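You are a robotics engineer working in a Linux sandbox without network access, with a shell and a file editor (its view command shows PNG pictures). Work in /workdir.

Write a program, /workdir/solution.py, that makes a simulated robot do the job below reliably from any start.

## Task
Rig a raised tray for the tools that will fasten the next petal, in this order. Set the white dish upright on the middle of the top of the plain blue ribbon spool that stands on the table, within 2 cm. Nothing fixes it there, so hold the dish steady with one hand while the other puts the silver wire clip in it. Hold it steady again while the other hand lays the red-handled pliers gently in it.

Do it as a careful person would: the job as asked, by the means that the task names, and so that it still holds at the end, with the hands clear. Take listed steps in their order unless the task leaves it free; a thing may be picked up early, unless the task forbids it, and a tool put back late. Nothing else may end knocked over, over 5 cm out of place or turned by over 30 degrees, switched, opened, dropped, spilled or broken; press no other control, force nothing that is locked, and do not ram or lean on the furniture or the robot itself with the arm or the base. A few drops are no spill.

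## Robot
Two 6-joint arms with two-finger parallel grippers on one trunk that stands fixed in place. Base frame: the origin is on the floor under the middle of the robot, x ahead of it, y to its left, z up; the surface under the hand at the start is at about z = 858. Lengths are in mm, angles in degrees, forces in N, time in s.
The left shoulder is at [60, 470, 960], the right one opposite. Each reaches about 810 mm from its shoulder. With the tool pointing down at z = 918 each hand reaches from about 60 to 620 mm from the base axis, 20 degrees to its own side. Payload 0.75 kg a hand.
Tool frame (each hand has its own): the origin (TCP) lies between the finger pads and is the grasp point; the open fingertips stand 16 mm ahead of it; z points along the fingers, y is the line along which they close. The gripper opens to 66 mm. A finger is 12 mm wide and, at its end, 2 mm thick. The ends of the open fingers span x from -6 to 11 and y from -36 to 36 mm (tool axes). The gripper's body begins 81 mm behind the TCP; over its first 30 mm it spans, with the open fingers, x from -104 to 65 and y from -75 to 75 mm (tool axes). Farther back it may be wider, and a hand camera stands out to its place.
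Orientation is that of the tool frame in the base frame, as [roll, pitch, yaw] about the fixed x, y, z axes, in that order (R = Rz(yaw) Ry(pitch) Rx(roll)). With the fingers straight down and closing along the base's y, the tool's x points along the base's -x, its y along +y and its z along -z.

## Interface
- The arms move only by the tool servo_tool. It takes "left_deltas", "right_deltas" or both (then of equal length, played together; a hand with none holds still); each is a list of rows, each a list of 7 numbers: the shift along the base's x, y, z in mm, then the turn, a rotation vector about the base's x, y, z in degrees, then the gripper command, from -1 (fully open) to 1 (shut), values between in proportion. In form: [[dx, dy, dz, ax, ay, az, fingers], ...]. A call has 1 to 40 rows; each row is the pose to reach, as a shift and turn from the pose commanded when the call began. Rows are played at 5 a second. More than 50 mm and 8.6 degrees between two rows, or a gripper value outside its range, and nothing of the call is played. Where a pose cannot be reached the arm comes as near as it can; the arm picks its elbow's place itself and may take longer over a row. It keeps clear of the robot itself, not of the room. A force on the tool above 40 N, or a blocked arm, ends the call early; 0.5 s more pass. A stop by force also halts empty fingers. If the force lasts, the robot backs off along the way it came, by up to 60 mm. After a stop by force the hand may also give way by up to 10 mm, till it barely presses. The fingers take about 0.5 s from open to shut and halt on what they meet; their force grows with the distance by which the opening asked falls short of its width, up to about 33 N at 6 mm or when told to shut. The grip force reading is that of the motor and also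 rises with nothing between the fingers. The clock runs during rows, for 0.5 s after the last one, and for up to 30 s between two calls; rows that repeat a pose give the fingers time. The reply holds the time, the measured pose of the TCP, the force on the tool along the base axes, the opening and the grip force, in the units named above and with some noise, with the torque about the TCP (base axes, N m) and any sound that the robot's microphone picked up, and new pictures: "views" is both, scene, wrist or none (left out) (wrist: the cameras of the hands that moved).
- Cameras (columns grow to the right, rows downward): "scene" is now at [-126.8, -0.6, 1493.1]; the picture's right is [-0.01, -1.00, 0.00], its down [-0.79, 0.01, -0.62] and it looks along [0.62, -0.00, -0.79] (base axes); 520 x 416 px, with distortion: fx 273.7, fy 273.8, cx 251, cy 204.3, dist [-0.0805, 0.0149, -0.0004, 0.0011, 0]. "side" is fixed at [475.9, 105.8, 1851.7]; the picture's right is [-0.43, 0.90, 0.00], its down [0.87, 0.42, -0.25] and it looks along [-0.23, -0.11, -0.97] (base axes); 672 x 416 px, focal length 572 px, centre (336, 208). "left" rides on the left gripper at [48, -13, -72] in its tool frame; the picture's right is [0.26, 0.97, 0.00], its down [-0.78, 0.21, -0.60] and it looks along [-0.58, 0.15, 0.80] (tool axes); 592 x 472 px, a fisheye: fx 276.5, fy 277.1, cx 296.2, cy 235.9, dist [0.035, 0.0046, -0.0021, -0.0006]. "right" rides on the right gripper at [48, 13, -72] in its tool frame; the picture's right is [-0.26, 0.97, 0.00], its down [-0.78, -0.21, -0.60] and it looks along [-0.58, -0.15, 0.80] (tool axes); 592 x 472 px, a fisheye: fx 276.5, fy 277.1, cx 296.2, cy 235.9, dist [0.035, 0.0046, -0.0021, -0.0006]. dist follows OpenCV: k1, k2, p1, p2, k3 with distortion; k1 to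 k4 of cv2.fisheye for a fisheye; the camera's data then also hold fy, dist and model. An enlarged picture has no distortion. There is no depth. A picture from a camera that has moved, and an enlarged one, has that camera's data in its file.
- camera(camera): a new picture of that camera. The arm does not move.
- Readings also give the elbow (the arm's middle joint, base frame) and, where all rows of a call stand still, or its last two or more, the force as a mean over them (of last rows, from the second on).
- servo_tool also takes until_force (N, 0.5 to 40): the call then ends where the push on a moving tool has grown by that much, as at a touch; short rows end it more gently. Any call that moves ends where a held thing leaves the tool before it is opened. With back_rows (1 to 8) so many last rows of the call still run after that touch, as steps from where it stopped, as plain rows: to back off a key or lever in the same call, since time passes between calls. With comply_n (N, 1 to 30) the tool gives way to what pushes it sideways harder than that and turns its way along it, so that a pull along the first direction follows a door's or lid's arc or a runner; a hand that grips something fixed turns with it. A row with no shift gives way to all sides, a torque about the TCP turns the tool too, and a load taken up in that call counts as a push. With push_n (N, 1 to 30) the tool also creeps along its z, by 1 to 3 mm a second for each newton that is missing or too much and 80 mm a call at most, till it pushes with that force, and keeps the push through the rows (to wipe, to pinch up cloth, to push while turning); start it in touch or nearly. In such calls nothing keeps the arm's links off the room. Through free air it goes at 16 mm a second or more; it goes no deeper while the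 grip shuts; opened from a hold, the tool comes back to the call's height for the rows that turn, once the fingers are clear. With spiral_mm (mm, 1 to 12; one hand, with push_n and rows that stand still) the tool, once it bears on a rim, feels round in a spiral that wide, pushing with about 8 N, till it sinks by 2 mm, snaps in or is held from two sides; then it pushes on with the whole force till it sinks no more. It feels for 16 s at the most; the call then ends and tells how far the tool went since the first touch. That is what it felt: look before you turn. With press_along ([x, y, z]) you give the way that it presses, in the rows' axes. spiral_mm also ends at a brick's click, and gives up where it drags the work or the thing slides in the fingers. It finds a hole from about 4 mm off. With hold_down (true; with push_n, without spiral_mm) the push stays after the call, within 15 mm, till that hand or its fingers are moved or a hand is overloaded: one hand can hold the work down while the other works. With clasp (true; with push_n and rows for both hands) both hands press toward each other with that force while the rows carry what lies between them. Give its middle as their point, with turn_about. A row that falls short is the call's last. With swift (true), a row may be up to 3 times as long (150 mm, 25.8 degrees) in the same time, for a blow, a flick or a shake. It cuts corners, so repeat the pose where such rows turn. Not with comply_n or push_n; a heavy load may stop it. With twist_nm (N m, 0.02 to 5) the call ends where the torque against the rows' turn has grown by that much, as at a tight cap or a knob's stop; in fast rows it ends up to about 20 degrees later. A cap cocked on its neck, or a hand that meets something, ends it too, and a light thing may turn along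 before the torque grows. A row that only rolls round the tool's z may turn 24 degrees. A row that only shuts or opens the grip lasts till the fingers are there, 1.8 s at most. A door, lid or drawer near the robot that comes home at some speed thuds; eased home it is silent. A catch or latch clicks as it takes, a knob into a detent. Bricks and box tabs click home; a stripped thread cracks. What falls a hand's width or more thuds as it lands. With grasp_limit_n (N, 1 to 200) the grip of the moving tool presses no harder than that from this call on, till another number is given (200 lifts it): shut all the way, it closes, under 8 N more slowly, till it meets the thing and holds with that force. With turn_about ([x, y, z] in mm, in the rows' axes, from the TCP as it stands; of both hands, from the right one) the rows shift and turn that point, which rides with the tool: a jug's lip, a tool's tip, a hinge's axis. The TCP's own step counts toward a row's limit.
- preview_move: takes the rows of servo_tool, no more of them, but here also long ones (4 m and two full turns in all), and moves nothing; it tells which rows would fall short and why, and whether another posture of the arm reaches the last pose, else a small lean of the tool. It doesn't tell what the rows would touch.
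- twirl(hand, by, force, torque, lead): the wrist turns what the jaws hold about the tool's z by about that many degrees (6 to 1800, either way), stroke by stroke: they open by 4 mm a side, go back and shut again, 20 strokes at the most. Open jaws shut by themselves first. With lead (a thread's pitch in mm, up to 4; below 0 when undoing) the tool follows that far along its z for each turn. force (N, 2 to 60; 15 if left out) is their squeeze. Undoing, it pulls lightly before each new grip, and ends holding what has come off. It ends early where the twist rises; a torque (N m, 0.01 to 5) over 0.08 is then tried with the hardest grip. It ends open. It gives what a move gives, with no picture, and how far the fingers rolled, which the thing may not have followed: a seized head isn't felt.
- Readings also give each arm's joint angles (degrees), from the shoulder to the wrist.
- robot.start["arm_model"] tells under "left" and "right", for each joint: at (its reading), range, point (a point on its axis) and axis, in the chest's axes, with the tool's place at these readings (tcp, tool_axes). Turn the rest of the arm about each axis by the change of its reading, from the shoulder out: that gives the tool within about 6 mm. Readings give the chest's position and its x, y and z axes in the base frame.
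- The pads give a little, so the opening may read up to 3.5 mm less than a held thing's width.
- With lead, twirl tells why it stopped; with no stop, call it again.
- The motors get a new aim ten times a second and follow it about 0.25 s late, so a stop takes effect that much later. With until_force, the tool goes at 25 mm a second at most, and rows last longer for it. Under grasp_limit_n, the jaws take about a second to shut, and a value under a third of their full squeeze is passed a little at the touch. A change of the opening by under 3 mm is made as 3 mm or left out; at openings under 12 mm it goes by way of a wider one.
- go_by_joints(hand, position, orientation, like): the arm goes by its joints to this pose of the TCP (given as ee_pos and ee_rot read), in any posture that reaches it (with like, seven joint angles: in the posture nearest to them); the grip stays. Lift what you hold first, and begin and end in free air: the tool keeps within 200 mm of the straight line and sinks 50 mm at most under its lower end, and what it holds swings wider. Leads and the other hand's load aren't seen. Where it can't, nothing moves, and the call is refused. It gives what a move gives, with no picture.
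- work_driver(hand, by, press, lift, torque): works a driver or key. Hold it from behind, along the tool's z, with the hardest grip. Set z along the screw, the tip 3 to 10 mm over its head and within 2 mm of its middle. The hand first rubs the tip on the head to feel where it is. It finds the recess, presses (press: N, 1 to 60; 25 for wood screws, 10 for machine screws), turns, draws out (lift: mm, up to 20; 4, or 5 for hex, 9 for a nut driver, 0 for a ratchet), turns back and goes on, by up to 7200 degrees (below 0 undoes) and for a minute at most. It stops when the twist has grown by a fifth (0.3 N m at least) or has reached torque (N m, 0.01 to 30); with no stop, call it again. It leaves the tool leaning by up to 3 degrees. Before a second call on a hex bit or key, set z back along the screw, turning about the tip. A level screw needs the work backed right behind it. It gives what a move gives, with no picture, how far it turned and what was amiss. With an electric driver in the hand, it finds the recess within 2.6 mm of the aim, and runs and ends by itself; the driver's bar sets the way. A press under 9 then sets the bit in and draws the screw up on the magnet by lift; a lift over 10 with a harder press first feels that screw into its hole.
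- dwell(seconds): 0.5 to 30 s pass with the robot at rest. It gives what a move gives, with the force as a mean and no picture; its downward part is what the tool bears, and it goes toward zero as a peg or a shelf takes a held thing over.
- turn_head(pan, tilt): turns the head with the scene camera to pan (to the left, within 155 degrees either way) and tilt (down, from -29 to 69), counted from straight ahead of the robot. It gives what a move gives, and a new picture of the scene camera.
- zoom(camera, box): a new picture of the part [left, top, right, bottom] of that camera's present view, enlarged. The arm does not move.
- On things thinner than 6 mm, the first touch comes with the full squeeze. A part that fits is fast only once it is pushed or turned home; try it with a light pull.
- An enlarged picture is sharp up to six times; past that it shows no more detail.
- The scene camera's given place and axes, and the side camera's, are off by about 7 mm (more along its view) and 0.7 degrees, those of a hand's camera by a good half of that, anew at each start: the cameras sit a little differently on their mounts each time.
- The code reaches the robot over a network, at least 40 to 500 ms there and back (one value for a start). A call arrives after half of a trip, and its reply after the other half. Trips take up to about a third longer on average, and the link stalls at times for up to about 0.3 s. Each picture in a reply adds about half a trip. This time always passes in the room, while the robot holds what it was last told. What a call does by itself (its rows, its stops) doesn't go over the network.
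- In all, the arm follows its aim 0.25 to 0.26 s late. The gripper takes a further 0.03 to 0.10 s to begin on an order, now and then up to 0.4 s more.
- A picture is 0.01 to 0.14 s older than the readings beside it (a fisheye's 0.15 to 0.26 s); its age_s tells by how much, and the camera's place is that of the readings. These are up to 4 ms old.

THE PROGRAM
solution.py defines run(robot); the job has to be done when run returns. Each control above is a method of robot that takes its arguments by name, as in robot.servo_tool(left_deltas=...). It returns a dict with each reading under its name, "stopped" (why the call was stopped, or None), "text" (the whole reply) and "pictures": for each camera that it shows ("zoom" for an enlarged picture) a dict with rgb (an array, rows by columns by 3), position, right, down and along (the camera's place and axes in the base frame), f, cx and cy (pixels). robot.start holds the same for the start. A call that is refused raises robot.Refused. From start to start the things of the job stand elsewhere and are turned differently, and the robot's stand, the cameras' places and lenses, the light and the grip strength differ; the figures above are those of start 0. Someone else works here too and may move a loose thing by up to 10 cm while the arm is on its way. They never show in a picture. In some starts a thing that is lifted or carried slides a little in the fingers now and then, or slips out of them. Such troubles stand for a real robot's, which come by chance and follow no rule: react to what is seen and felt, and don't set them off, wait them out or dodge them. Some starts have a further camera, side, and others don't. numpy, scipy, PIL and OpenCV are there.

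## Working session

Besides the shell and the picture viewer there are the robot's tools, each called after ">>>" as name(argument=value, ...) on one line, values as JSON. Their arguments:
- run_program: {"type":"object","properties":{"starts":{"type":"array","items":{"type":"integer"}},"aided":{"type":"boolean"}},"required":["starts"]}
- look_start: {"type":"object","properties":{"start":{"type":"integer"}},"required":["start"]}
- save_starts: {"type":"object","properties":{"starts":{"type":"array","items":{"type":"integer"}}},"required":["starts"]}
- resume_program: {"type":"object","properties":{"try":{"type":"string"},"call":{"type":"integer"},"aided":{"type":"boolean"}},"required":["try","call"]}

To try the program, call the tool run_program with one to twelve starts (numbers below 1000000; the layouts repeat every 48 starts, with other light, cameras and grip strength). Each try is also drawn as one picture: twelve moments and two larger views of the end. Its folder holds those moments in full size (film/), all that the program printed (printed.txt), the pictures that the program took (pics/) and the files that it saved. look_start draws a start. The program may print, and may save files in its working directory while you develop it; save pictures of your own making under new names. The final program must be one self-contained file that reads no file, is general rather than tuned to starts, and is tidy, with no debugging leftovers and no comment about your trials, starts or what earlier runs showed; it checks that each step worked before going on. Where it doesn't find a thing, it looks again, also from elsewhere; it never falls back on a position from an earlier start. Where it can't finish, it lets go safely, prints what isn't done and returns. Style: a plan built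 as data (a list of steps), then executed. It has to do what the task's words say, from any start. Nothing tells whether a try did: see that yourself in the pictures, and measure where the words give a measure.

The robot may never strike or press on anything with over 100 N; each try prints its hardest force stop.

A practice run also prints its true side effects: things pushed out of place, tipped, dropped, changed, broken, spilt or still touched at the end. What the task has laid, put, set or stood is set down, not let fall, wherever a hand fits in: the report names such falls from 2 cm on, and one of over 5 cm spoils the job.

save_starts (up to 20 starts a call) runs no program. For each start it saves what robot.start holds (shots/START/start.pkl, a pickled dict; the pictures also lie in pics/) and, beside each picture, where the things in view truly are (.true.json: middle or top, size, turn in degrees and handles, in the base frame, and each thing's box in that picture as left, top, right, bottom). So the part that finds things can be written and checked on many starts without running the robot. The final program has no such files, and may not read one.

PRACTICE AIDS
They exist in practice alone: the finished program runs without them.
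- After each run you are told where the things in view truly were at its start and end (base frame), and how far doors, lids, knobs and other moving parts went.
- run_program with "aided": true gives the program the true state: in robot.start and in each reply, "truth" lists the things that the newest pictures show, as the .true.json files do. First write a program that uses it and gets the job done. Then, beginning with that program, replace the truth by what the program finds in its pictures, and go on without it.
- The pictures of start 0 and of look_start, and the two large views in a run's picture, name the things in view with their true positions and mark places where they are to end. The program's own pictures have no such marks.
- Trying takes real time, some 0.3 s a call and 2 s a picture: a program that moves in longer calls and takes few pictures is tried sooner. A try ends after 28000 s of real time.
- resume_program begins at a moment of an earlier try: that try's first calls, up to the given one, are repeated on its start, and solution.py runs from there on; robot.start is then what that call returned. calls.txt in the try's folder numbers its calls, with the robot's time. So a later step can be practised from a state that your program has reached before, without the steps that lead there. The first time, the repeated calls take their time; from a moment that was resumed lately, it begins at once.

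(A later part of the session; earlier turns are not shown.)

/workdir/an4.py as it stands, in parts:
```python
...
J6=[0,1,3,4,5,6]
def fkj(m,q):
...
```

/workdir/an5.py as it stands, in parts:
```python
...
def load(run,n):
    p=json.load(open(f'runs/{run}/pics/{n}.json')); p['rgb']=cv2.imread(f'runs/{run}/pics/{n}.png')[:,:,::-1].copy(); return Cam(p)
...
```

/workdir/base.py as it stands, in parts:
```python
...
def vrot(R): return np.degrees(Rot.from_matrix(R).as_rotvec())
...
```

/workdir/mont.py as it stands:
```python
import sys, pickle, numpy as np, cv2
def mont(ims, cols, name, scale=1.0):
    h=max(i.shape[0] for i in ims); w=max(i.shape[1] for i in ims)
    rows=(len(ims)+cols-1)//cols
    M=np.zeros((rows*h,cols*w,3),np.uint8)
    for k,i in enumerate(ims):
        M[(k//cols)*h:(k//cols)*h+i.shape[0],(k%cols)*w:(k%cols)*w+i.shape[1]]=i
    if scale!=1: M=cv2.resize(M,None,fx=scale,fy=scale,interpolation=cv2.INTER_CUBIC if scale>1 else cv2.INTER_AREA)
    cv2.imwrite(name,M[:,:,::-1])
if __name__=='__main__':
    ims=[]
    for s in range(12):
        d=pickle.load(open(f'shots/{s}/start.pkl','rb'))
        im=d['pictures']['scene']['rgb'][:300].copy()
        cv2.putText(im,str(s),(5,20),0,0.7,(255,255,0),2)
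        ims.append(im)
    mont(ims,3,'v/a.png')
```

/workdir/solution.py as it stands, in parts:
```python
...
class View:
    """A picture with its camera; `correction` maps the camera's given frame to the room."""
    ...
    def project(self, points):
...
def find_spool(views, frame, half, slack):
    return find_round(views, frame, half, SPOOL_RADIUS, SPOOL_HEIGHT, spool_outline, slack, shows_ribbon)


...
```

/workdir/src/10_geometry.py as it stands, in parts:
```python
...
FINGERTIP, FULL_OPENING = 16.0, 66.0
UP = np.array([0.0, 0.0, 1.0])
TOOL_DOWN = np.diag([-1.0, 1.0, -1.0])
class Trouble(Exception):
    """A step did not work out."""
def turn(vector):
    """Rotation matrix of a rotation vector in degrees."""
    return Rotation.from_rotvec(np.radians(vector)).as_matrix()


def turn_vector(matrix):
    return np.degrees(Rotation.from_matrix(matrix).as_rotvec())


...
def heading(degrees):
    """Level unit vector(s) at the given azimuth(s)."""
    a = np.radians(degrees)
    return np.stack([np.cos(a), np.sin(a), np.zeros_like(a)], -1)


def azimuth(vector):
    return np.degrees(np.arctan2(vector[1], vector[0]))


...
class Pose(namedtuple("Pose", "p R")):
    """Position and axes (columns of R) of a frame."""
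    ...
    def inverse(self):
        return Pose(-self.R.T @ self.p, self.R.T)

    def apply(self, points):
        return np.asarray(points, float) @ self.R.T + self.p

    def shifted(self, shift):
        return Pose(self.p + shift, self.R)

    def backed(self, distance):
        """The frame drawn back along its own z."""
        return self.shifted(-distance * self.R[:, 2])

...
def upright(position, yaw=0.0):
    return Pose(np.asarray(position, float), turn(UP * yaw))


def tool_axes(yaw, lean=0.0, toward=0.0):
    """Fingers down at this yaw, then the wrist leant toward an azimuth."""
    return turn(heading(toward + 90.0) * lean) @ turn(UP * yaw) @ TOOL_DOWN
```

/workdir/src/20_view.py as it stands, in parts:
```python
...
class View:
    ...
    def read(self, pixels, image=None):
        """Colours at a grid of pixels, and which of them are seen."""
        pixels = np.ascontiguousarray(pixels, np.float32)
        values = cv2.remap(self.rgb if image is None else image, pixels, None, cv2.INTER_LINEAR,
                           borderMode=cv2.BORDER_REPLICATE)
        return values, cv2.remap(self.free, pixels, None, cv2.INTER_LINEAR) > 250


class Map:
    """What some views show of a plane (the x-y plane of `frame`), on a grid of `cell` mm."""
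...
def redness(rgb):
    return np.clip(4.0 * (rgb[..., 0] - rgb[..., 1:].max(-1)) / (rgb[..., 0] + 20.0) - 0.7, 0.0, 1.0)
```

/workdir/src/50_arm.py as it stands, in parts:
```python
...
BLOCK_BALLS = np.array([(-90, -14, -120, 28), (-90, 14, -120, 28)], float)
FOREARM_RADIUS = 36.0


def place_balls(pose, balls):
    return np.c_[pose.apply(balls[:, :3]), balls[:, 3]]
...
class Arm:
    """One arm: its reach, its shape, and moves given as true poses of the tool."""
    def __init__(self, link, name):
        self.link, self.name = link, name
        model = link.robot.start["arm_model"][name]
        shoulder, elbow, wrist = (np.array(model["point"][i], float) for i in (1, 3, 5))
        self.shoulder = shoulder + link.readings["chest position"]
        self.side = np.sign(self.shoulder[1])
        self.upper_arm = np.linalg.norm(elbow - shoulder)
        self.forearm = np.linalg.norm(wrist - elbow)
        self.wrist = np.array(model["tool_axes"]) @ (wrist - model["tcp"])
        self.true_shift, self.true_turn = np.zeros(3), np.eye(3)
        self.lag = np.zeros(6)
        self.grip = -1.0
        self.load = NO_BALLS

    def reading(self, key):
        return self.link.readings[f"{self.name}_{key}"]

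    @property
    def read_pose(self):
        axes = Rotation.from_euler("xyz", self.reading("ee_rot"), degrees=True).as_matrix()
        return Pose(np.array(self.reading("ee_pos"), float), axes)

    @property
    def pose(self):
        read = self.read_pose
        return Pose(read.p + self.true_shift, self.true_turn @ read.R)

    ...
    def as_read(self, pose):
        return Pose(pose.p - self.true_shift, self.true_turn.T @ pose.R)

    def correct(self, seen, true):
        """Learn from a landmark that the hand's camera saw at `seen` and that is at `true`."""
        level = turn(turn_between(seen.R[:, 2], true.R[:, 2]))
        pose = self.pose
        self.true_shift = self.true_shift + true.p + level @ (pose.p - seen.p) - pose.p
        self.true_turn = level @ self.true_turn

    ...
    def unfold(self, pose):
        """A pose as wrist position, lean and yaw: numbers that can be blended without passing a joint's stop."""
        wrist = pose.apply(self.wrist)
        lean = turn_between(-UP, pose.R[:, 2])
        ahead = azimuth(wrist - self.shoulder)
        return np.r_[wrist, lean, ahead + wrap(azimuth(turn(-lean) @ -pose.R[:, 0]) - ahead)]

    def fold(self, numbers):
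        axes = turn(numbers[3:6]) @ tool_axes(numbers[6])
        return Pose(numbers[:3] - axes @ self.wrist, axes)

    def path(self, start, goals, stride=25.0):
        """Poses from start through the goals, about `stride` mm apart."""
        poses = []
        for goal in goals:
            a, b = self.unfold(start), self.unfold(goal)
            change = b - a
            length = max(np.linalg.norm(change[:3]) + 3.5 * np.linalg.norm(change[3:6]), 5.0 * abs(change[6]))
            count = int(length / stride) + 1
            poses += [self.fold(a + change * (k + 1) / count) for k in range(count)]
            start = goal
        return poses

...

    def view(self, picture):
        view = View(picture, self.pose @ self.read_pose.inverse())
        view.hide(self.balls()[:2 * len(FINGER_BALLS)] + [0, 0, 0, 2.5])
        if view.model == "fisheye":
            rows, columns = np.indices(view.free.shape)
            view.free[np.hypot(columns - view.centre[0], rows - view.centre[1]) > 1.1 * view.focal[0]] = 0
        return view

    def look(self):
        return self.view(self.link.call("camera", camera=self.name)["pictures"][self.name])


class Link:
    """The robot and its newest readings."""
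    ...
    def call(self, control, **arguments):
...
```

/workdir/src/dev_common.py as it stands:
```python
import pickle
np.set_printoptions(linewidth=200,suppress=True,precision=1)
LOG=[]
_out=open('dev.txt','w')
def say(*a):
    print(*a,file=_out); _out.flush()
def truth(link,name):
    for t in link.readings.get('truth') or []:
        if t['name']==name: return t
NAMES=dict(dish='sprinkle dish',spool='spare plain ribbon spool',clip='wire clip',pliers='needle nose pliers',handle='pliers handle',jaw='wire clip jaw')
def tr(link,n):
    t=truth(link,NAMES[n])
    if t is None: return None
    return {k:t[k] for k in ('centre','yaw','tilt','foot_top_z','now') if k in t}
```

```bash
cd /workdir; cat > an6.py <<'E'
from base import *
import glob,sys
import matplotlib
E
python3 -c "import matplotlib" 2>&1; cat > an6.py <<'E'
from base import *
import glob,sys
np.set_printoptions(linewidth=200,suppress=True,precision=2)
exec(open('an4.py').read().split('for s in (0,2,5)')[0])
W=1500;H=130
img=np.full((H*7*2,W,3),255,np.uint8)
for ri,run in enumerate(sorted(glob.glob('runs/008_*'))):
    out,M=pickle.load(open(run+'/log.pkl','rb'))
    for hi,h in enumerate(('left','right')):
        lag=[];q=[]
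        for (cp,cR),(p,R),qq,F,d,n,s in out[h]:
            _,_,J=fkj(M[h],qq)
            lag.append(np.degrees(np.linalg.solve(J,np.r_[cp-p,np.radians(vrot(cR@R.T))]))); q.append(np.array(qq)[J6])
        lag=np.array(lag); dq=np.diff(np.array(q),axis=0,prepend=[q[0]])
        print(run,h,'q',q[0])
        for j in range(6):
            up=lag[dq[:,j]>0.25,j]; dn=lag[dq[:,j]<-0.25,j]
            print('  j',j,'up %.2f sd %.2f  down %.2f sd %.2f  half %.2f'%(np.median(up),up.std(),np.median(dn),dn.std(),(np.median(up)-np.median(dn))/2))
            y0=(ri*7+j)*H+H//2; cv2.line(img,(0,y0),(W,y0),(200,200,200))
            for k in range(len(lag)):
                c=(0,0,255) if dq[k,j]>0.15 else (255,0,0) if dq[k,j]<-0.15 else (0,160,0)
                cv2.circle(img,(hi*750+10+k*11,int(y0-(lag[k,j]-np.median(lag[:,j]))*70)),3,c,-1)
cv2.imwrite('v/a.png',cv2.resize(img,None,fx=0.7,fy=0.7,interpolation=cv2.INTER_AREA))
E
python3 an6.py
```

```text
Traceback (most recent call last):
  File "<string>", line 1, in <module>
    import matplotlib
ModuleNotFoundError: No module named 'matplotlib'
runs/008_start0 left q [39.8 12.7 91.7  0.2 75.  39.6]
  j 0 up 0.09 sd 0.06  down -0.17 sd 0.05  half 0.13
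  j 1 up 0.90 sd 0.12  down -1.22 sd 0.07  half 1.06
  j 2 up -0.37 sd 0.13  down -1.25 sd 0.17  half 0.44
  j 3 up 0.25 sd 0.18  down -0.15 sd 0.12  half 0.20
  j 4 up 0.68 sd 0.11  down 0.19 sd 0.09  half 0.25
  j 5 up 0.11 sd 0.10  down -0.23 sd 0.10  half 0.17
runs/008_start0 right q [52.1 17.2 81.8  0.3 56.3 88.2]
  j 0 up -0.10 sd 0.06  down -0.45 sd 0.07  half 0.17
  j 1 up -0.04 sd 0.12  down -2.28 sd 0.05  half 1.12
  j 2 up 0.30 sd 0.15  down -0.81 sd 0.19  half 0.56
  j 3 up 1.10 sd 0.15  down 0.57 sd 0.12  half 0.27
  j 4 up 0.12 sd 0.12  down -0.32 sd 0.11  half 0.22
  j 5 up -0.34 sd 0.11  down -0.70 sd 0.18  half 0.18
runs/008_start14 left q [40.3 14.5 91.1  0.1 75.1 40.2]
  j 0 up 0.30 sd 0.07  down -0.05 sd 0.05  half 0.18
  j 1 up 1.03 sd 0.07  down -1.07 sd 0.13  half 1.05
  j 2 up 0.04 sd 0.15  down -0.85 sd 0.19  half 0.44
  j 3 up -0.16 sd 0.06  down -0.36 sd 0.16  half 0.10
  j 4 up 0.24 sd 0.14  down -0.15 sd 0.13  half 0.19
  j 5 up 0.31 sd 0.08  down -0.03 sd 0.13  half 0.17
runs/008_start14 right q [52.4 17.9 81.4  0.5 56.3 88.5]
  j 0 up 0.08 sd 0.05  down -0.18 sd 0.05  half 0.13
  j 1 up 0.02 sd 0.09  down -2.05 sd 0.11  half 1.04
  j 2 up 0.08 sd 0.20  down -0.78 sd 0.19  half 0.43
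  j 3 up 0.84 sd 0.11  down 0.43 sd 0.10  half 0.20
  j 4 up -0.15 sd 0.14  down -0.58 sd 0.14  half 0.22
  j 5 up -0.05 sd 0.10  down -0.43 sd 0.11  half 0.19
```

View /workdir/v/a.png

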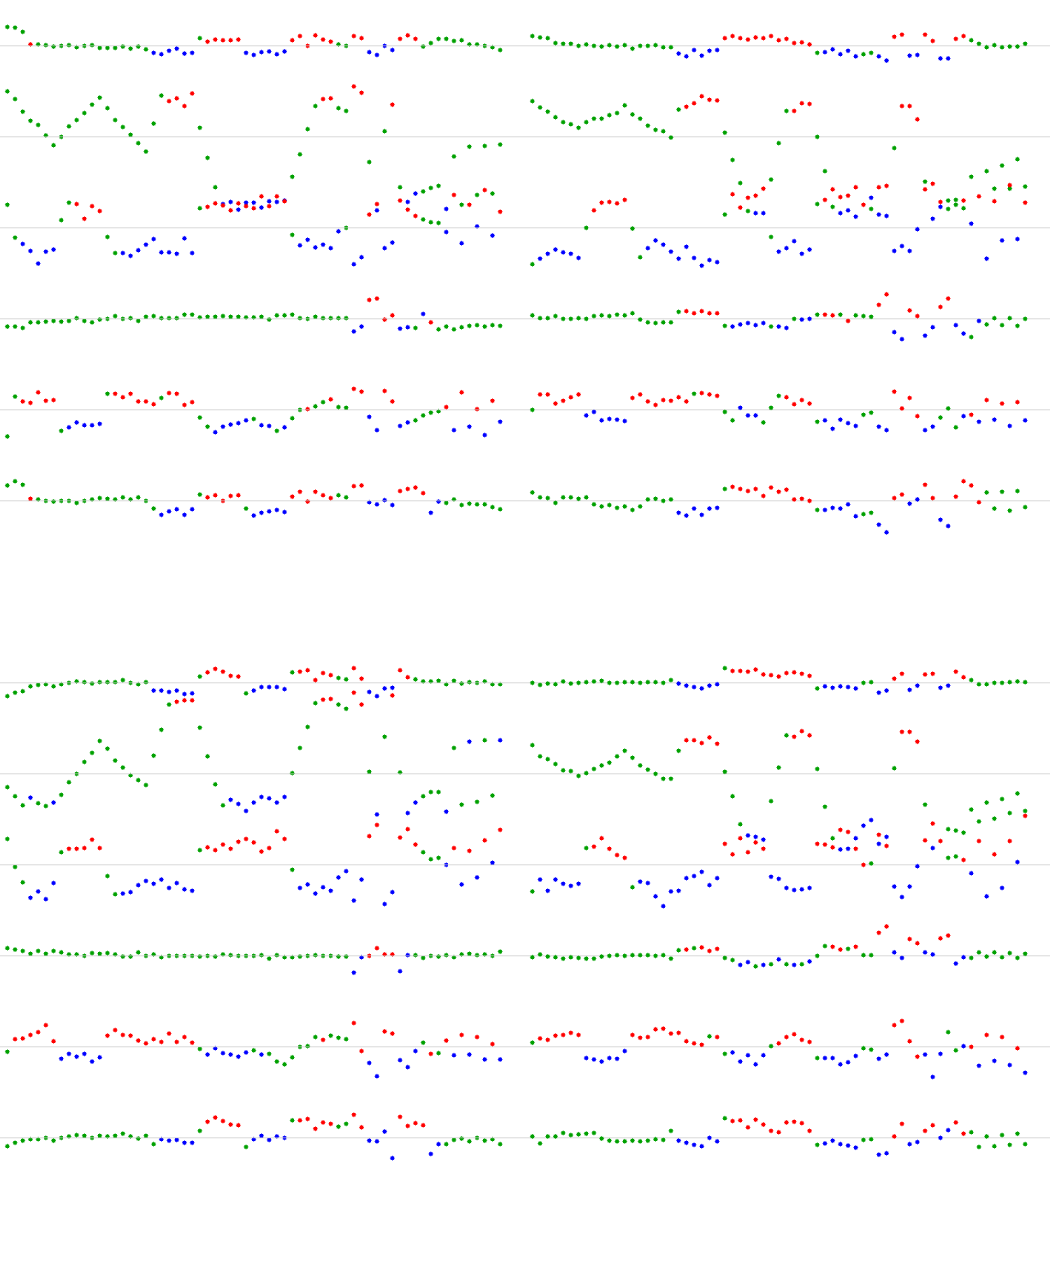

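```bash
cd /workdir; python3 - <<'E'
s=open('src/50_arm.py').read()
s=s.replace('''FOREARM_RADIUS = 36.0
''','''FOREARM_RADIUS = 36.0
DRIVEN_JOINTS = [0, 1, 3, 4, 5, 6]
FRICTION_LAG = np.array([0.14, 1.0, 0.42, 0.18, 0.2, 0.16])  # degrees by which a moving joint trails its command
''')
s=s.replace('''        self.true_shift, self.true_turn = np.zeros(3), np.eye(3)
        self.lag''','''        chest = np.array(link.readings["chest position"], float)
        self.joint_zero, self.joint_axes, points = (
            np.array(model[key], float)[DRIVEN_JOINTS] for key in ("at", "axis", "point"))
        self.joint_points = points + chest
        self.tool_zero = Pose(chest + model["tcp"], Rotation.from_matrix(np.transpose(model["tool_axes"])).as_matrix())
        self.true_shift, self.true_turn = np.zeros(3), np.eye(3)
        self.lag''')
a=s.index('    def path(self'); b=s.index('    def view(self')
s=s[:a]+'''    def path(self, start, goal, stride):
        """Poses from start to goal, at most about `stride` mm apart, closer at both ends."""
        a, b = self.unfold(start), self.unfold(goal)
        change = b - a
        length = max(np.linalg.norm(change[:3]) + 3.5 * np.linalg.norm(change[3:6]), 5.0 * abs(change[6]))
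        shares = 0.5 - 0.5 * np.cos(np.linspace(0.0, np.pi, int(1.6 * length / stride) + 3)[1:])
        return [self.fold(a + change * share) for share in shares]

    def forward(self, joints):
        """The tool's pose as it would be read at these joint angles, and its Jacobian per degree."""
        chain = Pose(np.zeros(3), np.eye(3))
        axes, points = [], []
        for axis, point, swing in zip(self.joint_axes, self.joint_points,
                                      turn(self.joint_axes * (joints - self.joint_zero)[:, None])):
            axes.append(chain.R @ axis)
            points.append(chain.apply(point))
            chain = chain @ Pose(point - swing @ point, swing)
        tool = chain @ self.tool_zero
        return tool, np.c_[np.radians(np.cross(axes, tool.p - points)), axes].T

    def joints_at(self, pose, joints):
        """Joint angles near `joints` at which the tool is read at `pose`."""
        for _ in range(3):
            tool, jacobian = self.forward(joints)
            joints = joints + np.linalg.solve(jacobian.T @ jacobian + 1e-4 * np.eye(6), jacobian.T @ tool.way_to(pose))
        return joints

    @property
    def joints(self):
        return self.joints_at(self.read_pose, np.array(self.reading("joint angles"), float)[DRIVEN_JOINTS])

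    def play(self, aims, **options):
        """Command these joint angles, row by row, and keep track of how far the joints trail."""
        origin = self.forward(self.joints + self.lag)[0]
        rows = [[float(v) for v in origin.way_to(self.forward(aim)[0])] + [self.grip] for aim in aims]
        stopped = self.link.call("servo_tool", **{f"{self.name}_deltas": rows}, **options)["stopped"]
        self.lag = np.zeros(6) if stopped else aims[-1] - self.joints
        if stopped:
            raise Trouble(f"the {self.name} arm was stopped ({stopped})")

    def move(self, goal, stride=25.0):
        """Go to a pose through free air, leading each joint by what its friction holds back."""
        joints = self.joints
        lag = np.clip(self.lag, -FRICTION_LAG, FRICTION_LAG)
        turning_point, travel, aims = joints, np.zeros(6), []
        for pose in self.path(self.pose, goal, stride):
            joints = self.joints_at(self.as_read(pose), joints)
            step = np.where(np.abs(joints - turning_point) > 0.08, joints - turning_point, 0.0)
            travel = np.where(step * travel < 0, step, travel + step)
            turning_point = turning_point + step
            lag = np.where(step != 0, np.sign(step) * FRICTION_LAG, lag)
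            aims.append(joints + lag)
        for first in range(0, len(aims), 39):
            part = aims[first:first + 39]
            self.play(part + part[-1:])
        self.lag = np.where(np.abs(travel) > 0.8, lag, np.clip(self.lag, -FRICTION_LAG, FRICTION_LAG))

    def settle(self, goal, within=1.2, tries=3):
        """Work off what is left of the way to a pose."""
        for _ in range(tries):
            error = self.pose.way_to(goal)
            if max(np.linalg.norm(error[:3]), np.linalg.norm(error[3:])) < within:
                break
            self.move(goal, 8.0)

    def feel(self, direction, limit, step=1.5):
        """Creep along a direction till the tool is held back. Returns whether that happened within `limit` mm."""
        start, joints = self.pose, self.joints
        lag = np.clip(self.lag, -FRICTION_LAG, FRICTION_LAG)
        ahead = self.joints_at(self.as_read(start.shifted(direction * 10.0)), joints) - joints
        lag = np.where(np.abs(ahead) > 0.15, np.sign(ahead) * FRICTION_LAG, lag)
        shortfalls = [0.0]
        for way in np.arange(step, limit + 4.0, step):
            aim = self.joints_at(self.as_read(start.shifted(direction * way)), joints) + lag
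            self.play([aim, aim])
            gone = (self.pose.p - start.p) @ direction
            shortfalls.append(way - gone)
            TRACE.append((round(way - gone, 1), self.reading("ft_force")[2]))
            if way > 2 * step and shortfalls[-1] - max(shortfalls[-4:][0], 0.0) > 2.6 and shortfalls[-1] > shortfalls[-2] + 0.5:
                return True
            if gone > limit:
                break
        return False

    def set_opening(self, width, seconds=0.8, **options):
        self.grip = float(np.clip(1.0 - 2.0 * width / FULL_OPENING, -1.0, 1.0))
        self.play([self.joints + self.lag] * int(5 * seconds), **options)

'''+s[b:]
open('src/50_arm.py','w').write(s)
s=open('src/10_geometry.py').read()
s=s.replace('''    @property
    def tilt''','''    def way_to(self, other):
        """The six numbers that nudge this frame onto another."""
        return np.r_[other.p - self.p, turn_vector(other.R @ self.R.T)]

    @property
    def tilt''')
open('src/10_geometry.py','w').write(s)
E
echo "TRACE=[]" >> src/dev_common.py
cat > exp3.py <<'E'
def run(robot):
    L=Link(robot); left,right=Arm(L,'left'),Arm(L,'right')
    S=upright(tr(L,'spool')['centre'][:2]+[858])
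    right.move(Pose(np.array([250,-430,1100.]),TOOL_DOWN))
    a=left
    sv=View(L.call('turn_head',pan=0,tilt=50)['pictures']['scene'])
    def zoom(p,half=35):
        u=sv.project(p); return L.call('zoom',camera='scene',box=[int(u[0]-half),int(u[1]-half*.8),int(u[0]+half),int(u[1]+half*.8)])['pictures']['zoom']
    def mv(g,stride=25,n=2):
        a.move(g,stride); e=[a.pose.way_to(g)[:3]]
        for i in range(n): a.settle(g,0.7,1); e.append(a.pose.way_to(g)[:3])
        say('   err',*e)
    def pic(tag):
        r=L.call('camera',camera='left')['pictures']['left']; LOG.append((tag,r,tuple(a.pose),tuple(a.read_pose),a.opening,L.readings.get('truth')))
    phi=azimuth(a.shoulder-S.p)
    R=tool_axes(phi+180,30,phi)
    mv(Pose(S.p+UP*68+R[:,0]*0,R).backed(100))
    seen=find_spool([a.look()],S,60,[30,30,30,6,6,0]); a.correct(seen,S); say('corr',a.true_shift,turn_vector(a.true_turn))
    mv(Pose(np.array([330,250,1020.]),TOOL_DOWN))
    for name,off,lean in (('clip',0,0),('pliers',12,0),('pliers',26,0),('pliers',0,20),('pliers',12,20)):
        t=tr(L,name); yaw=t['yaw']; c=np.array(t['centre'],float)
        if name=='pliers':
            zoom(c); t=tr(L,name); yaw=t['yaw']; piv=np.array(truth(L,'pliers handle')['pivot']); say(t,truth(L,'pliers handle'))
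            hc=np.array(truth(L,'pliers handle')['centre']); 
            yaw=yaw; c=piv-heading(yaw)*off
        c[2]=858
        R=tool_axes(yaw,lean,yaw)
        g=Pose(c+UP*2-R[:,2]*16-R[:,0]*2,R)
        a.set_opening(45)
        mv(g.shifted(UP*70)); pic((name,'70'))
        mv(g.shifted(UP*30),10); pic((name,'30'))
        mv(g.shifted(UP*12),6,0); TRACE.clear()
        hit=a.feel(-UP,25); say(name,off,lean,'touch',hit,a.pose.p-g.p,TRACE); pic((name,'touch'))
        t0=a.pose
        a.move(t0.shifted(UP*1.0),5); say('  up1',a.pose.p-t0.p,a.reading('ft_force'))
        a.set_opening(0,1.6,grasp_limit_n=200); pic((name,'closed'))
        say('  closed',a.opening,a.reading('gripper_force'),tr(L,name),tr(L,'handle' if name=='pliers' else 'jaw'))
        mv(t0.shifted(UP*60),10,0); pic((name,'lifted')); LOG.append(('z',zoom(a.pose.p)))
        say('  lifted',a.opening,tr(L,name),tr(L,'handle' if name=='pliers' else 'jaw'))
        mv(t0.shifted(UP*10),10,0); TRACE.clear(); hit=a.feel(-UP,25); say('  down',hit,a.pose.p-t0.p,TRACE)
        a.set_opening(45); mv(t0.shifted(UP*60),10,0); pic((name,'after'))
        say('  after',tr(L,name),tr(L,'handle' if name=='pliers' else 'jaw'))
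    pickle.dump(LOG,open('log.pkl','wb'))
E
cat src/[1-5]*.py src/dev_common.py exp3.py > solution.py
```

```text
(no output)
```

>>> run_program(starts=[0], aided=true)

```text
start 0: the program ran to its end; ended at 373 s after 206 calls; force stops 0; side effects: none; picture: runs/009_start0/film.png
truly, at the start (base frame, mm): sprinkle dish middle [377.0, -199.0, 875.0], turned -129.0 degrees; spare plain ribbon spool middle [367.0, 39.0, 892.0], turned -179.0 degrees; wire clip middle [250.0, 215.0, 863.0], turned 33.0 degrees; needle nose pliers middle [367.0, 313.0, 864.0], turned 98.0 degrees; wire clip jaw middle [258.0, 210.0, 863.0], turned to -0.0 degrees (shut 0.0, open 30.0); pliers handle middle [408.0, 309.0, 864.0], turned to -0.0 degrees (shut 0.0, open 17.0); left mouse button middle [647.0, 405.0, 884.0], slid to -0.0 (shut 0.0, open 1.0); right mouse button middle [644.0, 433.0, 884.0], slid to -0.0 (shut 0.0, open 1.0)
truly, at the end (base frame, mm): sprinkle dish middle [377.0, -199.0, 875.0], turned -129.0 degrees; spare plain ribbon spool middle [367.0, 39.0, 892.0], turned -179.0 degrees; wire clip middle [248.0, 220.0, 863.0], turned 31.0 degrees; needle nose pliers middle [419.0, 307.0, 864.0], turned 163.0 degrees; pliers handle middle [439.0, 343.0, 864.0], turned to -0.0 degrees (shut 0.0, open 17.0); wire clip jaw middle [255.0, 216.0, 863.0], turned to -0.0 degrees (shut 0.0, open 30.0); left mouse button middle [647.0, 405.0, 884.0], slid to -0.0 (shut 0.0, open 1.0); right mouse button middle [644.0, 433.0, 884.0], slid to -0.0 (shut 0.0, open 1.0); computer mouse middle [674.0, 422.0, 878.0], turned -84.0 degrees; wooden dowel middle [715.0, 470.0, 876.0], turned 155.0 degrees; snowflake sprinkles tub middle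 [600.0, 675.0, 888.0], turned -82.0 degrees
truly, parts that move: wire clip jaw turns from 0 (shut) to 30 (open) degrees: -0 at the start, -0 to -0 on the way, -0 at the end; pliers handle turns from 0 (shut) to 17 (open) degrees: -0 at the start, -0 to -0 on the way, -0 at the end; left mouse button slides from 0 (shut) to 1 (open) mm: -0 at the start, -0 to -0 on the way, -0 at the end; right mouse button slides from 0 (shut) to 1 (open) mm: -0 at the start, -0 to -0 on the way, -0 at the end; scroll wheel turns from 0 (shut) to 360 (open) degrees: 0 at the start, 0 to 0 on the way, 0 at the end
```

```bash
cd /workdir; d=$(ls -d runs/* | tail -1); sed 's/np.float64//g; s/[()]//g; s/foot_top_z/ft/g; s/centre/c/g' $d/dev.txt | tr -d "'" | cut -c1-260
```

```text
   err [ 1.9 -1.4  8.7] [-1.4  2.3 -2.2] [-0.5  0.2 -2.3]
corr [-0.5  5.3 -4.3] [ 2.6 -0.5  0. ]
   err [-2.3  0.1 -6.9] [-0.5  1.2 -2.8] [-0.1  0.9  0.1]
   err [ 0.6 -0.5 -1.5] [-1.2 -1.3  0.6] [-0.1 -0.7  0.3]
   err [-0.1 -1.9  0.7] [0.  1.4 0.4] [-0.4  0.9 -1. ]
   err [ 1.2 -1.6  1.2]
clip 0 0 touch True [-0.7  1.6 -5.3] [-0.9, 6.5, 0.2, 7.1, -0.3, 7.0, -0.2, 7.2, 0.3, 6.8, 0.1, 6.0, -0.2, 6.5, -0.6, 6.6, -0.5, 5.7, -0.2, 7.4, 0.5, 11.2, 1.9, 14.5, 3.4, 18.6]
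  up1 [0.1 0.1 2.2] [7.2, -9.6, -6.2]
  closed 8.6 33.3 {c: [248.0, 220.0, 864.0], yaw: 30.0, tilt: 0, ft: [858.0, 869.0]} {c: [255.0, 215.0, 864.0], now: -0.0}
   err [-0.9  2.8 -1.1]
  lifted 8.6 {c: [250.0, 216.0, 923.0], yaw: 31.0, tilt: 0, ft: [917.0, 928.0]} {c: [257.0, 211.0, 923.0], now: -0.0}
   err [ 1.  -2.2  1.8]
  down True [0.1 1.5 2.1] [0.1, 6.4, 0.1, 6.7, 0.6, 6.5, 0.5, 6.1, 1.6, 9.7, 3.0, 14.4, 4.4, 20.8]
   err [-2.2  2.2 -2.2]
  after {c: [248.0, 220.0, 863.0], yaw: 31.0, tilt: 0, ft: [858.0, 869.0]} {c: [255.0, 216.0, 863.0], now: -0.0}
{c: [367.0, 313.0, 864.0], yaw: 98.0, tilt: 0, ft: [858.0, 871.0]} {name: pliers handle, c: [408.0, 309.0, 864.0], moves: turns, axis: [0.0, 0.0, -1.0], pivot: [375.0, 339.0, 864.0], now: -0.0, shut_open: [0.0, 17.0]}
   err [0.3 1.1 2.8] [-0.5 -0.  -2.1] [ 1.6 -1.3  0.6]
   err [ 1.5 -0.5  1.1] [-1.9  0.7 -0.5] [-1.1 -0.4 -0.9]
   err [1.1 0.8 1.2]
pliers 12 0 touch True [-0.7 -1.1  7.1] [0.9, 7.3, 0.8, 5.4, 1.0, 9.6, 2.2, 13.3, 3.8, 14.3]
  up1 [ 0.1 -1.2  3.2] [0.9, 1.3, -9.2]
  closed 0.0 26.0 {c: [368.0, 312.0, 864.0], yaw: 98.0, tilt: 0, ft: [858.0, 871.0]} {c: [409.0, 309.0, 864.0], now: -0.0}
   err [-1.9  0.2 -2.2]
  lifted 0.0 {c: [368.0, 312.0, 864.0], yaw: 98.0, tilt: 0, ft: [858.0, 871.0]} {c: [409.0, 309.0, 864.0], now: -0.0}
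   err [ 1.6 -1.2  1.8]
  down True [-1.2  0.7 -7.4] [-0.8, 6.7, -0.4, 7.2, -0.7, 6.1, -0.4, 6.4, -0.7, 6.7, 0.0, 6.8, 0.4, 6.5, 0.2, 6.5, 0.2, 7.1, 0.5, 7.0, 1.2, 11.2, 2.6, 13.9, 3.9, 15.2]
   err [-2.9  1.  -1. ]
  after {c: [368.0, 310.0, 932.0], yaw: 97.0, tilt: 1, ft: [924.0, 940.0]} {c: [409.0, 306.0, 932.0], now: -0.0}
{c: [368.0, 310.0, 932.0], yaw: 97.0, tilt: 1, ft: [924.0, 940.0]} {name: pliers handle, c: [409.0, 306.0, 932.0], moves: turns, axis: [0.0, -0.02, -1.0], pivot: [377.0, 336.0, 932.0], now: -0.0, shut_open: [0.0, 17.0]}
   err [ 0.2 -0.   1.5] [ 0.3  0.8 -1.1] [ 0.2 -0.4 -1.7]
   err [ 0.8 -0.3  0.5] [0.8 0.1 1.4] [ 0.7 -0.2  1.4]
   err [ 0.5 -0.4 -0.4]
pliers 26 0 touch True [1.3 0.2 1.5] [0.6, 6.6, 0.4, 5.8, 0.8, 5.4, 0.3, 6.2, 0.0, 5.5, 0.6, 5.9, 1.2, 6.7, 2.0, 7.7, 2.9, 10.9, 4.1, 12.5]
  up1 [-1.2  0.4  0.5] [6.3, -3.0, -7.1]
  closed 0.0 15.0 {c: [364.0, 298.0, 878.0], yaw: 91.0, tilt: 22, ft: [852.0, 903.0]} {c: [402.0, 287.0, 867.0], now: -0.0}
   err [-3.4  1.8 -1.1]
  lifted 0.0 {c: [383.0, 290.0, 864.0], yaw: 137.0, tilt: 0, ft: [858.0, 871.0]} {c: [417.0, 313.0, 864.0], now: -0.0}
   err [ 2.7 -1.7  0. ]
  down True [-1.7  1.4 -1.6] [0.2, 7.4, 0.5, 7.3, 0.1, 6.9, -0.6, 6.2, 0.3, 8.8, 0.5, 8.2, 1.6, 9.9, 1.7, 8.5, 2.9, 9.9, 3.7, 13.8, 4.9, 16.6]
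   err [-1.8  2.  -1.1]
  after {c: [384.0, 285.0, 927.0], yaw: 128.0, tilt: 2, ft: [920.0, 934.0]} {c: [421.0, 303.0, 926.0], now: -0.0}
{c: [384.0, 285.0, 927.0], yaw: 127.0, tilt: 2, ft: [920.0, 934.0]} {name: pliers handle, c: [421.0, 303.0, 926.0], moves: turns, axis: [-0.03, -0.02, -1.0], pivot: [377.0, 312.0, 927.0], now: -0.0, shut_open: [0.0, 17.0]}
   err [ 0.5 -1.2 -0.2] [-1.  -0.6  1.5] [-0.4  0.4  0. ]
   err [2.4 0.3 1.3] [-1.4 -1.   0.4] [-0.7  0.4 -1.2]
   err [ 0.5 -0.7  2.1]
pliers 0 20 touch True [ 0.1 -0.   7.1] [1.5, 6.1, 0.8, 5.5, 2.1, 6.0, 3.5, 8.6, 4.7, 12.0]
  up1 [0.2 0.6 3.1] [11.1, -3.7, -7.8]
  closed 0.0 27.4 {c: [379.0, 288.0, 877.0], yaw: 147.0, tilt: 19, ft: [856.0, 898.0]} {c: [409.0, 314.0, 867.0], now: -0.0}
   err [-2.3 -0.3 -4. ]
  lifted 0.0 {c: [388.0, 288.0, 864.0], yaw: 160.0, tilt: 0, ft: [858.0, 871.0]} {c: [410.0, 323.0, 864.0], now: -0.0}
   err [1.  0.1 1.8]
  down True [-0.7 -1.9 -0.9] [-0.4, 7.3, -1.8, 4.9, -0.8, 7.2, -1.1, 7.3, -0.4, 7.5, 0.8, 9.6, 2.0, 10.5, 2.9, 12.8]
   err [-1.7  1.4 -1.6]
  after {c: [409.0, 299.0, 864.0], yaw: 158.0, tilt: 0, ft: [858.0, 871.0]} {c: [432.0, 333.0, 864.0], now: -0.0}
{c: [409.0, 299.0, 864.0], yaw: 158.0, tilt: 0, ft: [858.0, 871.0]} {name: pliers handle, c: [432.0, 333.0, 864.0], moves: turns, axis: [0.0, 0.0, -1.0], pivot: [390.0, 319.0, 864.0], now: -0.0, shut_open: [0.0, 17.0]}
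   err [-1.4  4.   1.3] [2.7 2.6 0.2] [3.3 2.1 0.6]
   err [  4.3   1.5 -26.4] [ 4.2  1.7 -8.6] [ 3.   2.6 -1.8]
   err [ 2.5  2.4 -3.3]
pliers 12 20 touch True [-1.2 -3.   8.4] [0.4, 8.0, 0.4, 7.2, -0.4, 7.2, -0.1, 8.0, 1.0, 9.1, 2.3, 11.8, 3.6, 14.4]
  up1 [-0.8  0.   1.8] [12.1, -6.8, -3.1]
  closed 0.0 25.6 {c: [410.0, 288.0, 864.0], yaw: 168.0, tilt: 0, ft: [858.0, 871.0]} {c: [427.0, 325.0, 864.0], now: -0.0}
   err [-1.5  1.  -1.9]
  lifted 0.0 {c: [410.0, 288.0, 864.0], yaw: 168.0, tilt: 0, ft: [858.0, 871.0]} {c: [427.0, 325.0, 864.0], now: -0.0}
   err [ 2.3 -0.7  2.6]
  down True [-1.4  0.4  0.1] [-0.1, 7.4, 0.2, 8.0, 0.4, 7.5, 0.2, 6.6, 0.7, 7.6, 1.9, 9.5, 3.2, 12.2]
   err [-1.5  0.6 -1.8]
  after {c: [419.0, 307.0, 864.0], yaw: 163.0, tilt: 0, ft: [858.0, 871.0]} {c: [439.0, 343.0, 864.0], now: -0.0}
```

```bash
cd /workdir; cat > dev.py <<'E'
import pickle,json,glob,time,sys,os
for f in sorted(glob.glob('/workdir/src/[1-9]*.py')): exec(compile(open(f).read(),f,'exec'))
np.set_printoptions(linewidth=200,suppress=True,precision=1)
from mont import mont
def lastrun(): return sorted(glob.glob('/workdir/runs/*'))[-1]
def u8(x,g=1.0): return (255*(np.clip(x,0,255)/255.)**g).astype(np.uint8)
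E
cat > t2.py <<'E'
from dev import *
log=[l for l in pickle.load(open('runs/009_start0/log.pkl','rb')) if l[0]!='z']
ims=[]
for k in (1,3,4,6,7,8):
    tag,r,pose,rd,op,T=log[k]; v=View(r); im=r['rgb'].copy(); rd=Pose(*rd)
    for s in (-1,1):
        for x in (-4,8):
            u=v.project(rd.apply([x,s*op/2,16])); cv2.circle(im,tuple(int(a) for a in u),2,(0,255,255),-1)
    cv2.putText(im,str(tag),(150,300),0,0.7,(255,255,0),2)
    ims.append(im[:330,60:540])
mont(ims,3,'v/a.png')
E
python3 t2.py
```

```text
(no output)
```

View /workdir/v/a.png

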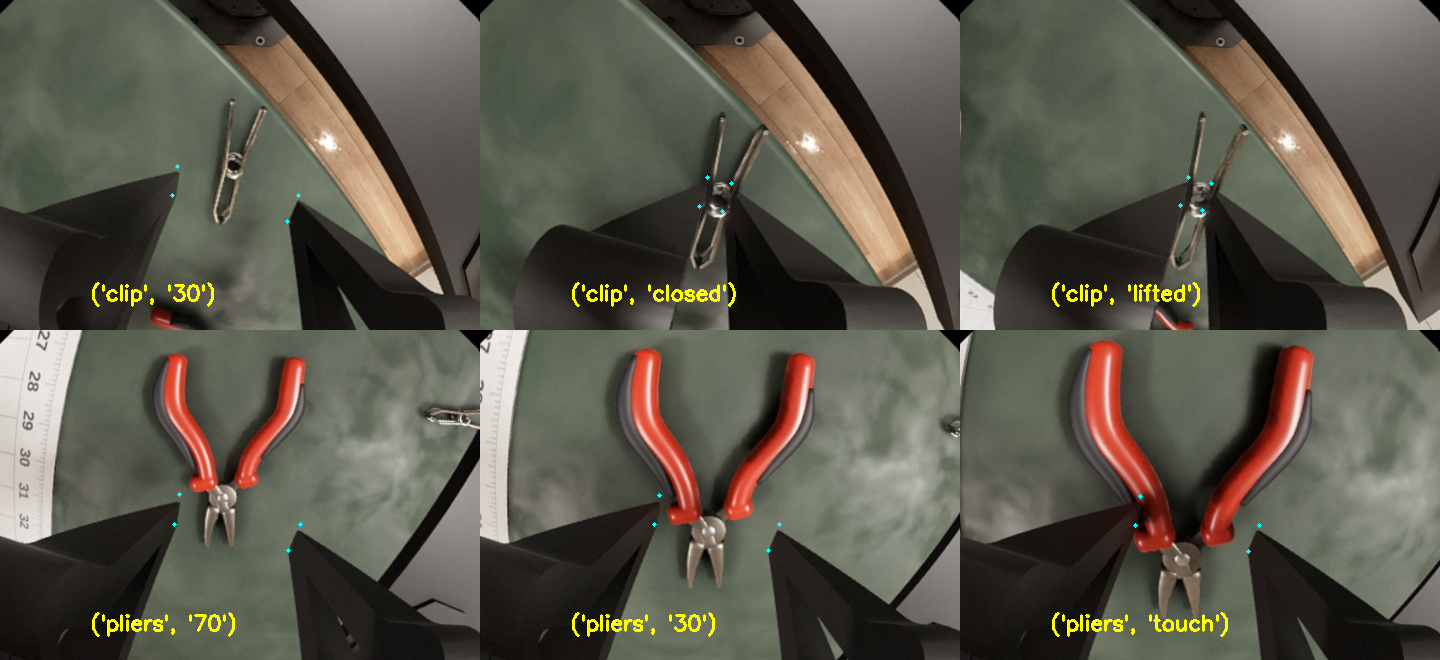

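```bash
cd /workdir; cat > t3.py <<'E'
from dev import *
log=[l for l in pickle.load(open('runs/009_start0/log.pkl','rb')) if l[0]!='z']
def view(k):
    tag,r,pose,rd,op,T=log[k]; return View(r,Pose(*pose).shifted(UP*3)@Pose(*rd).inverse())
def show(v,frame,half,cell,g=10):
    m=Map([v],frame,half,cell); im=u8(m.rgb,0.8).transpose(1,0,2)[::-1].copy()
    for x in range(-half[0],half[0]+1,g):
        i=int((x+half[0])/cell); im[::4,min(i,im.shape[1]-1)]=(255,255,0) if x else (0,255,255); cv2.putText(im,str(x),(i,12),0,0.4,(255,255,255))
    for y in range(-half[1],half[1]+1,g):
        j=int((half[1]-y)/cell); im[min(j,im.shape[0]-1),::4]=(255,255,0) if y else (0,255,255); cv2.putText(im,str(y),(0,j),0,0.4,(255,255,255))
    return im
v=view(6)
m=Map([v],upright([375,339,866]),100,0.25); r=redness(m.rgb)>0.5
n,lab,st,ce=cv2.connectedComponentsWithStats(r.astype(np.uint8)); o=np.argsort(-st[1:,4])[:2]+1
c=[m.points[lab==k].mean(0) for k in o]; ax=azimuth(c[0]-c[1])+90
if heading(ax)@heading(98)<0: ax+=180
print(c,ax)
mid=(c[0]+c[1])/2
a=show(v,upright(mid+heading(ax)*30,ax),(80,50),0.2)
b=show(view(1),upright([251,213,864],31),(40,20),0.12,5)
mont([a,b],2,'v/a.png')
E
python3 t3.py
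```

```text
[array([407.9, 316.8, 866. ]), array([369.2, 299.7, 866. ])] 113.86841106362601
```

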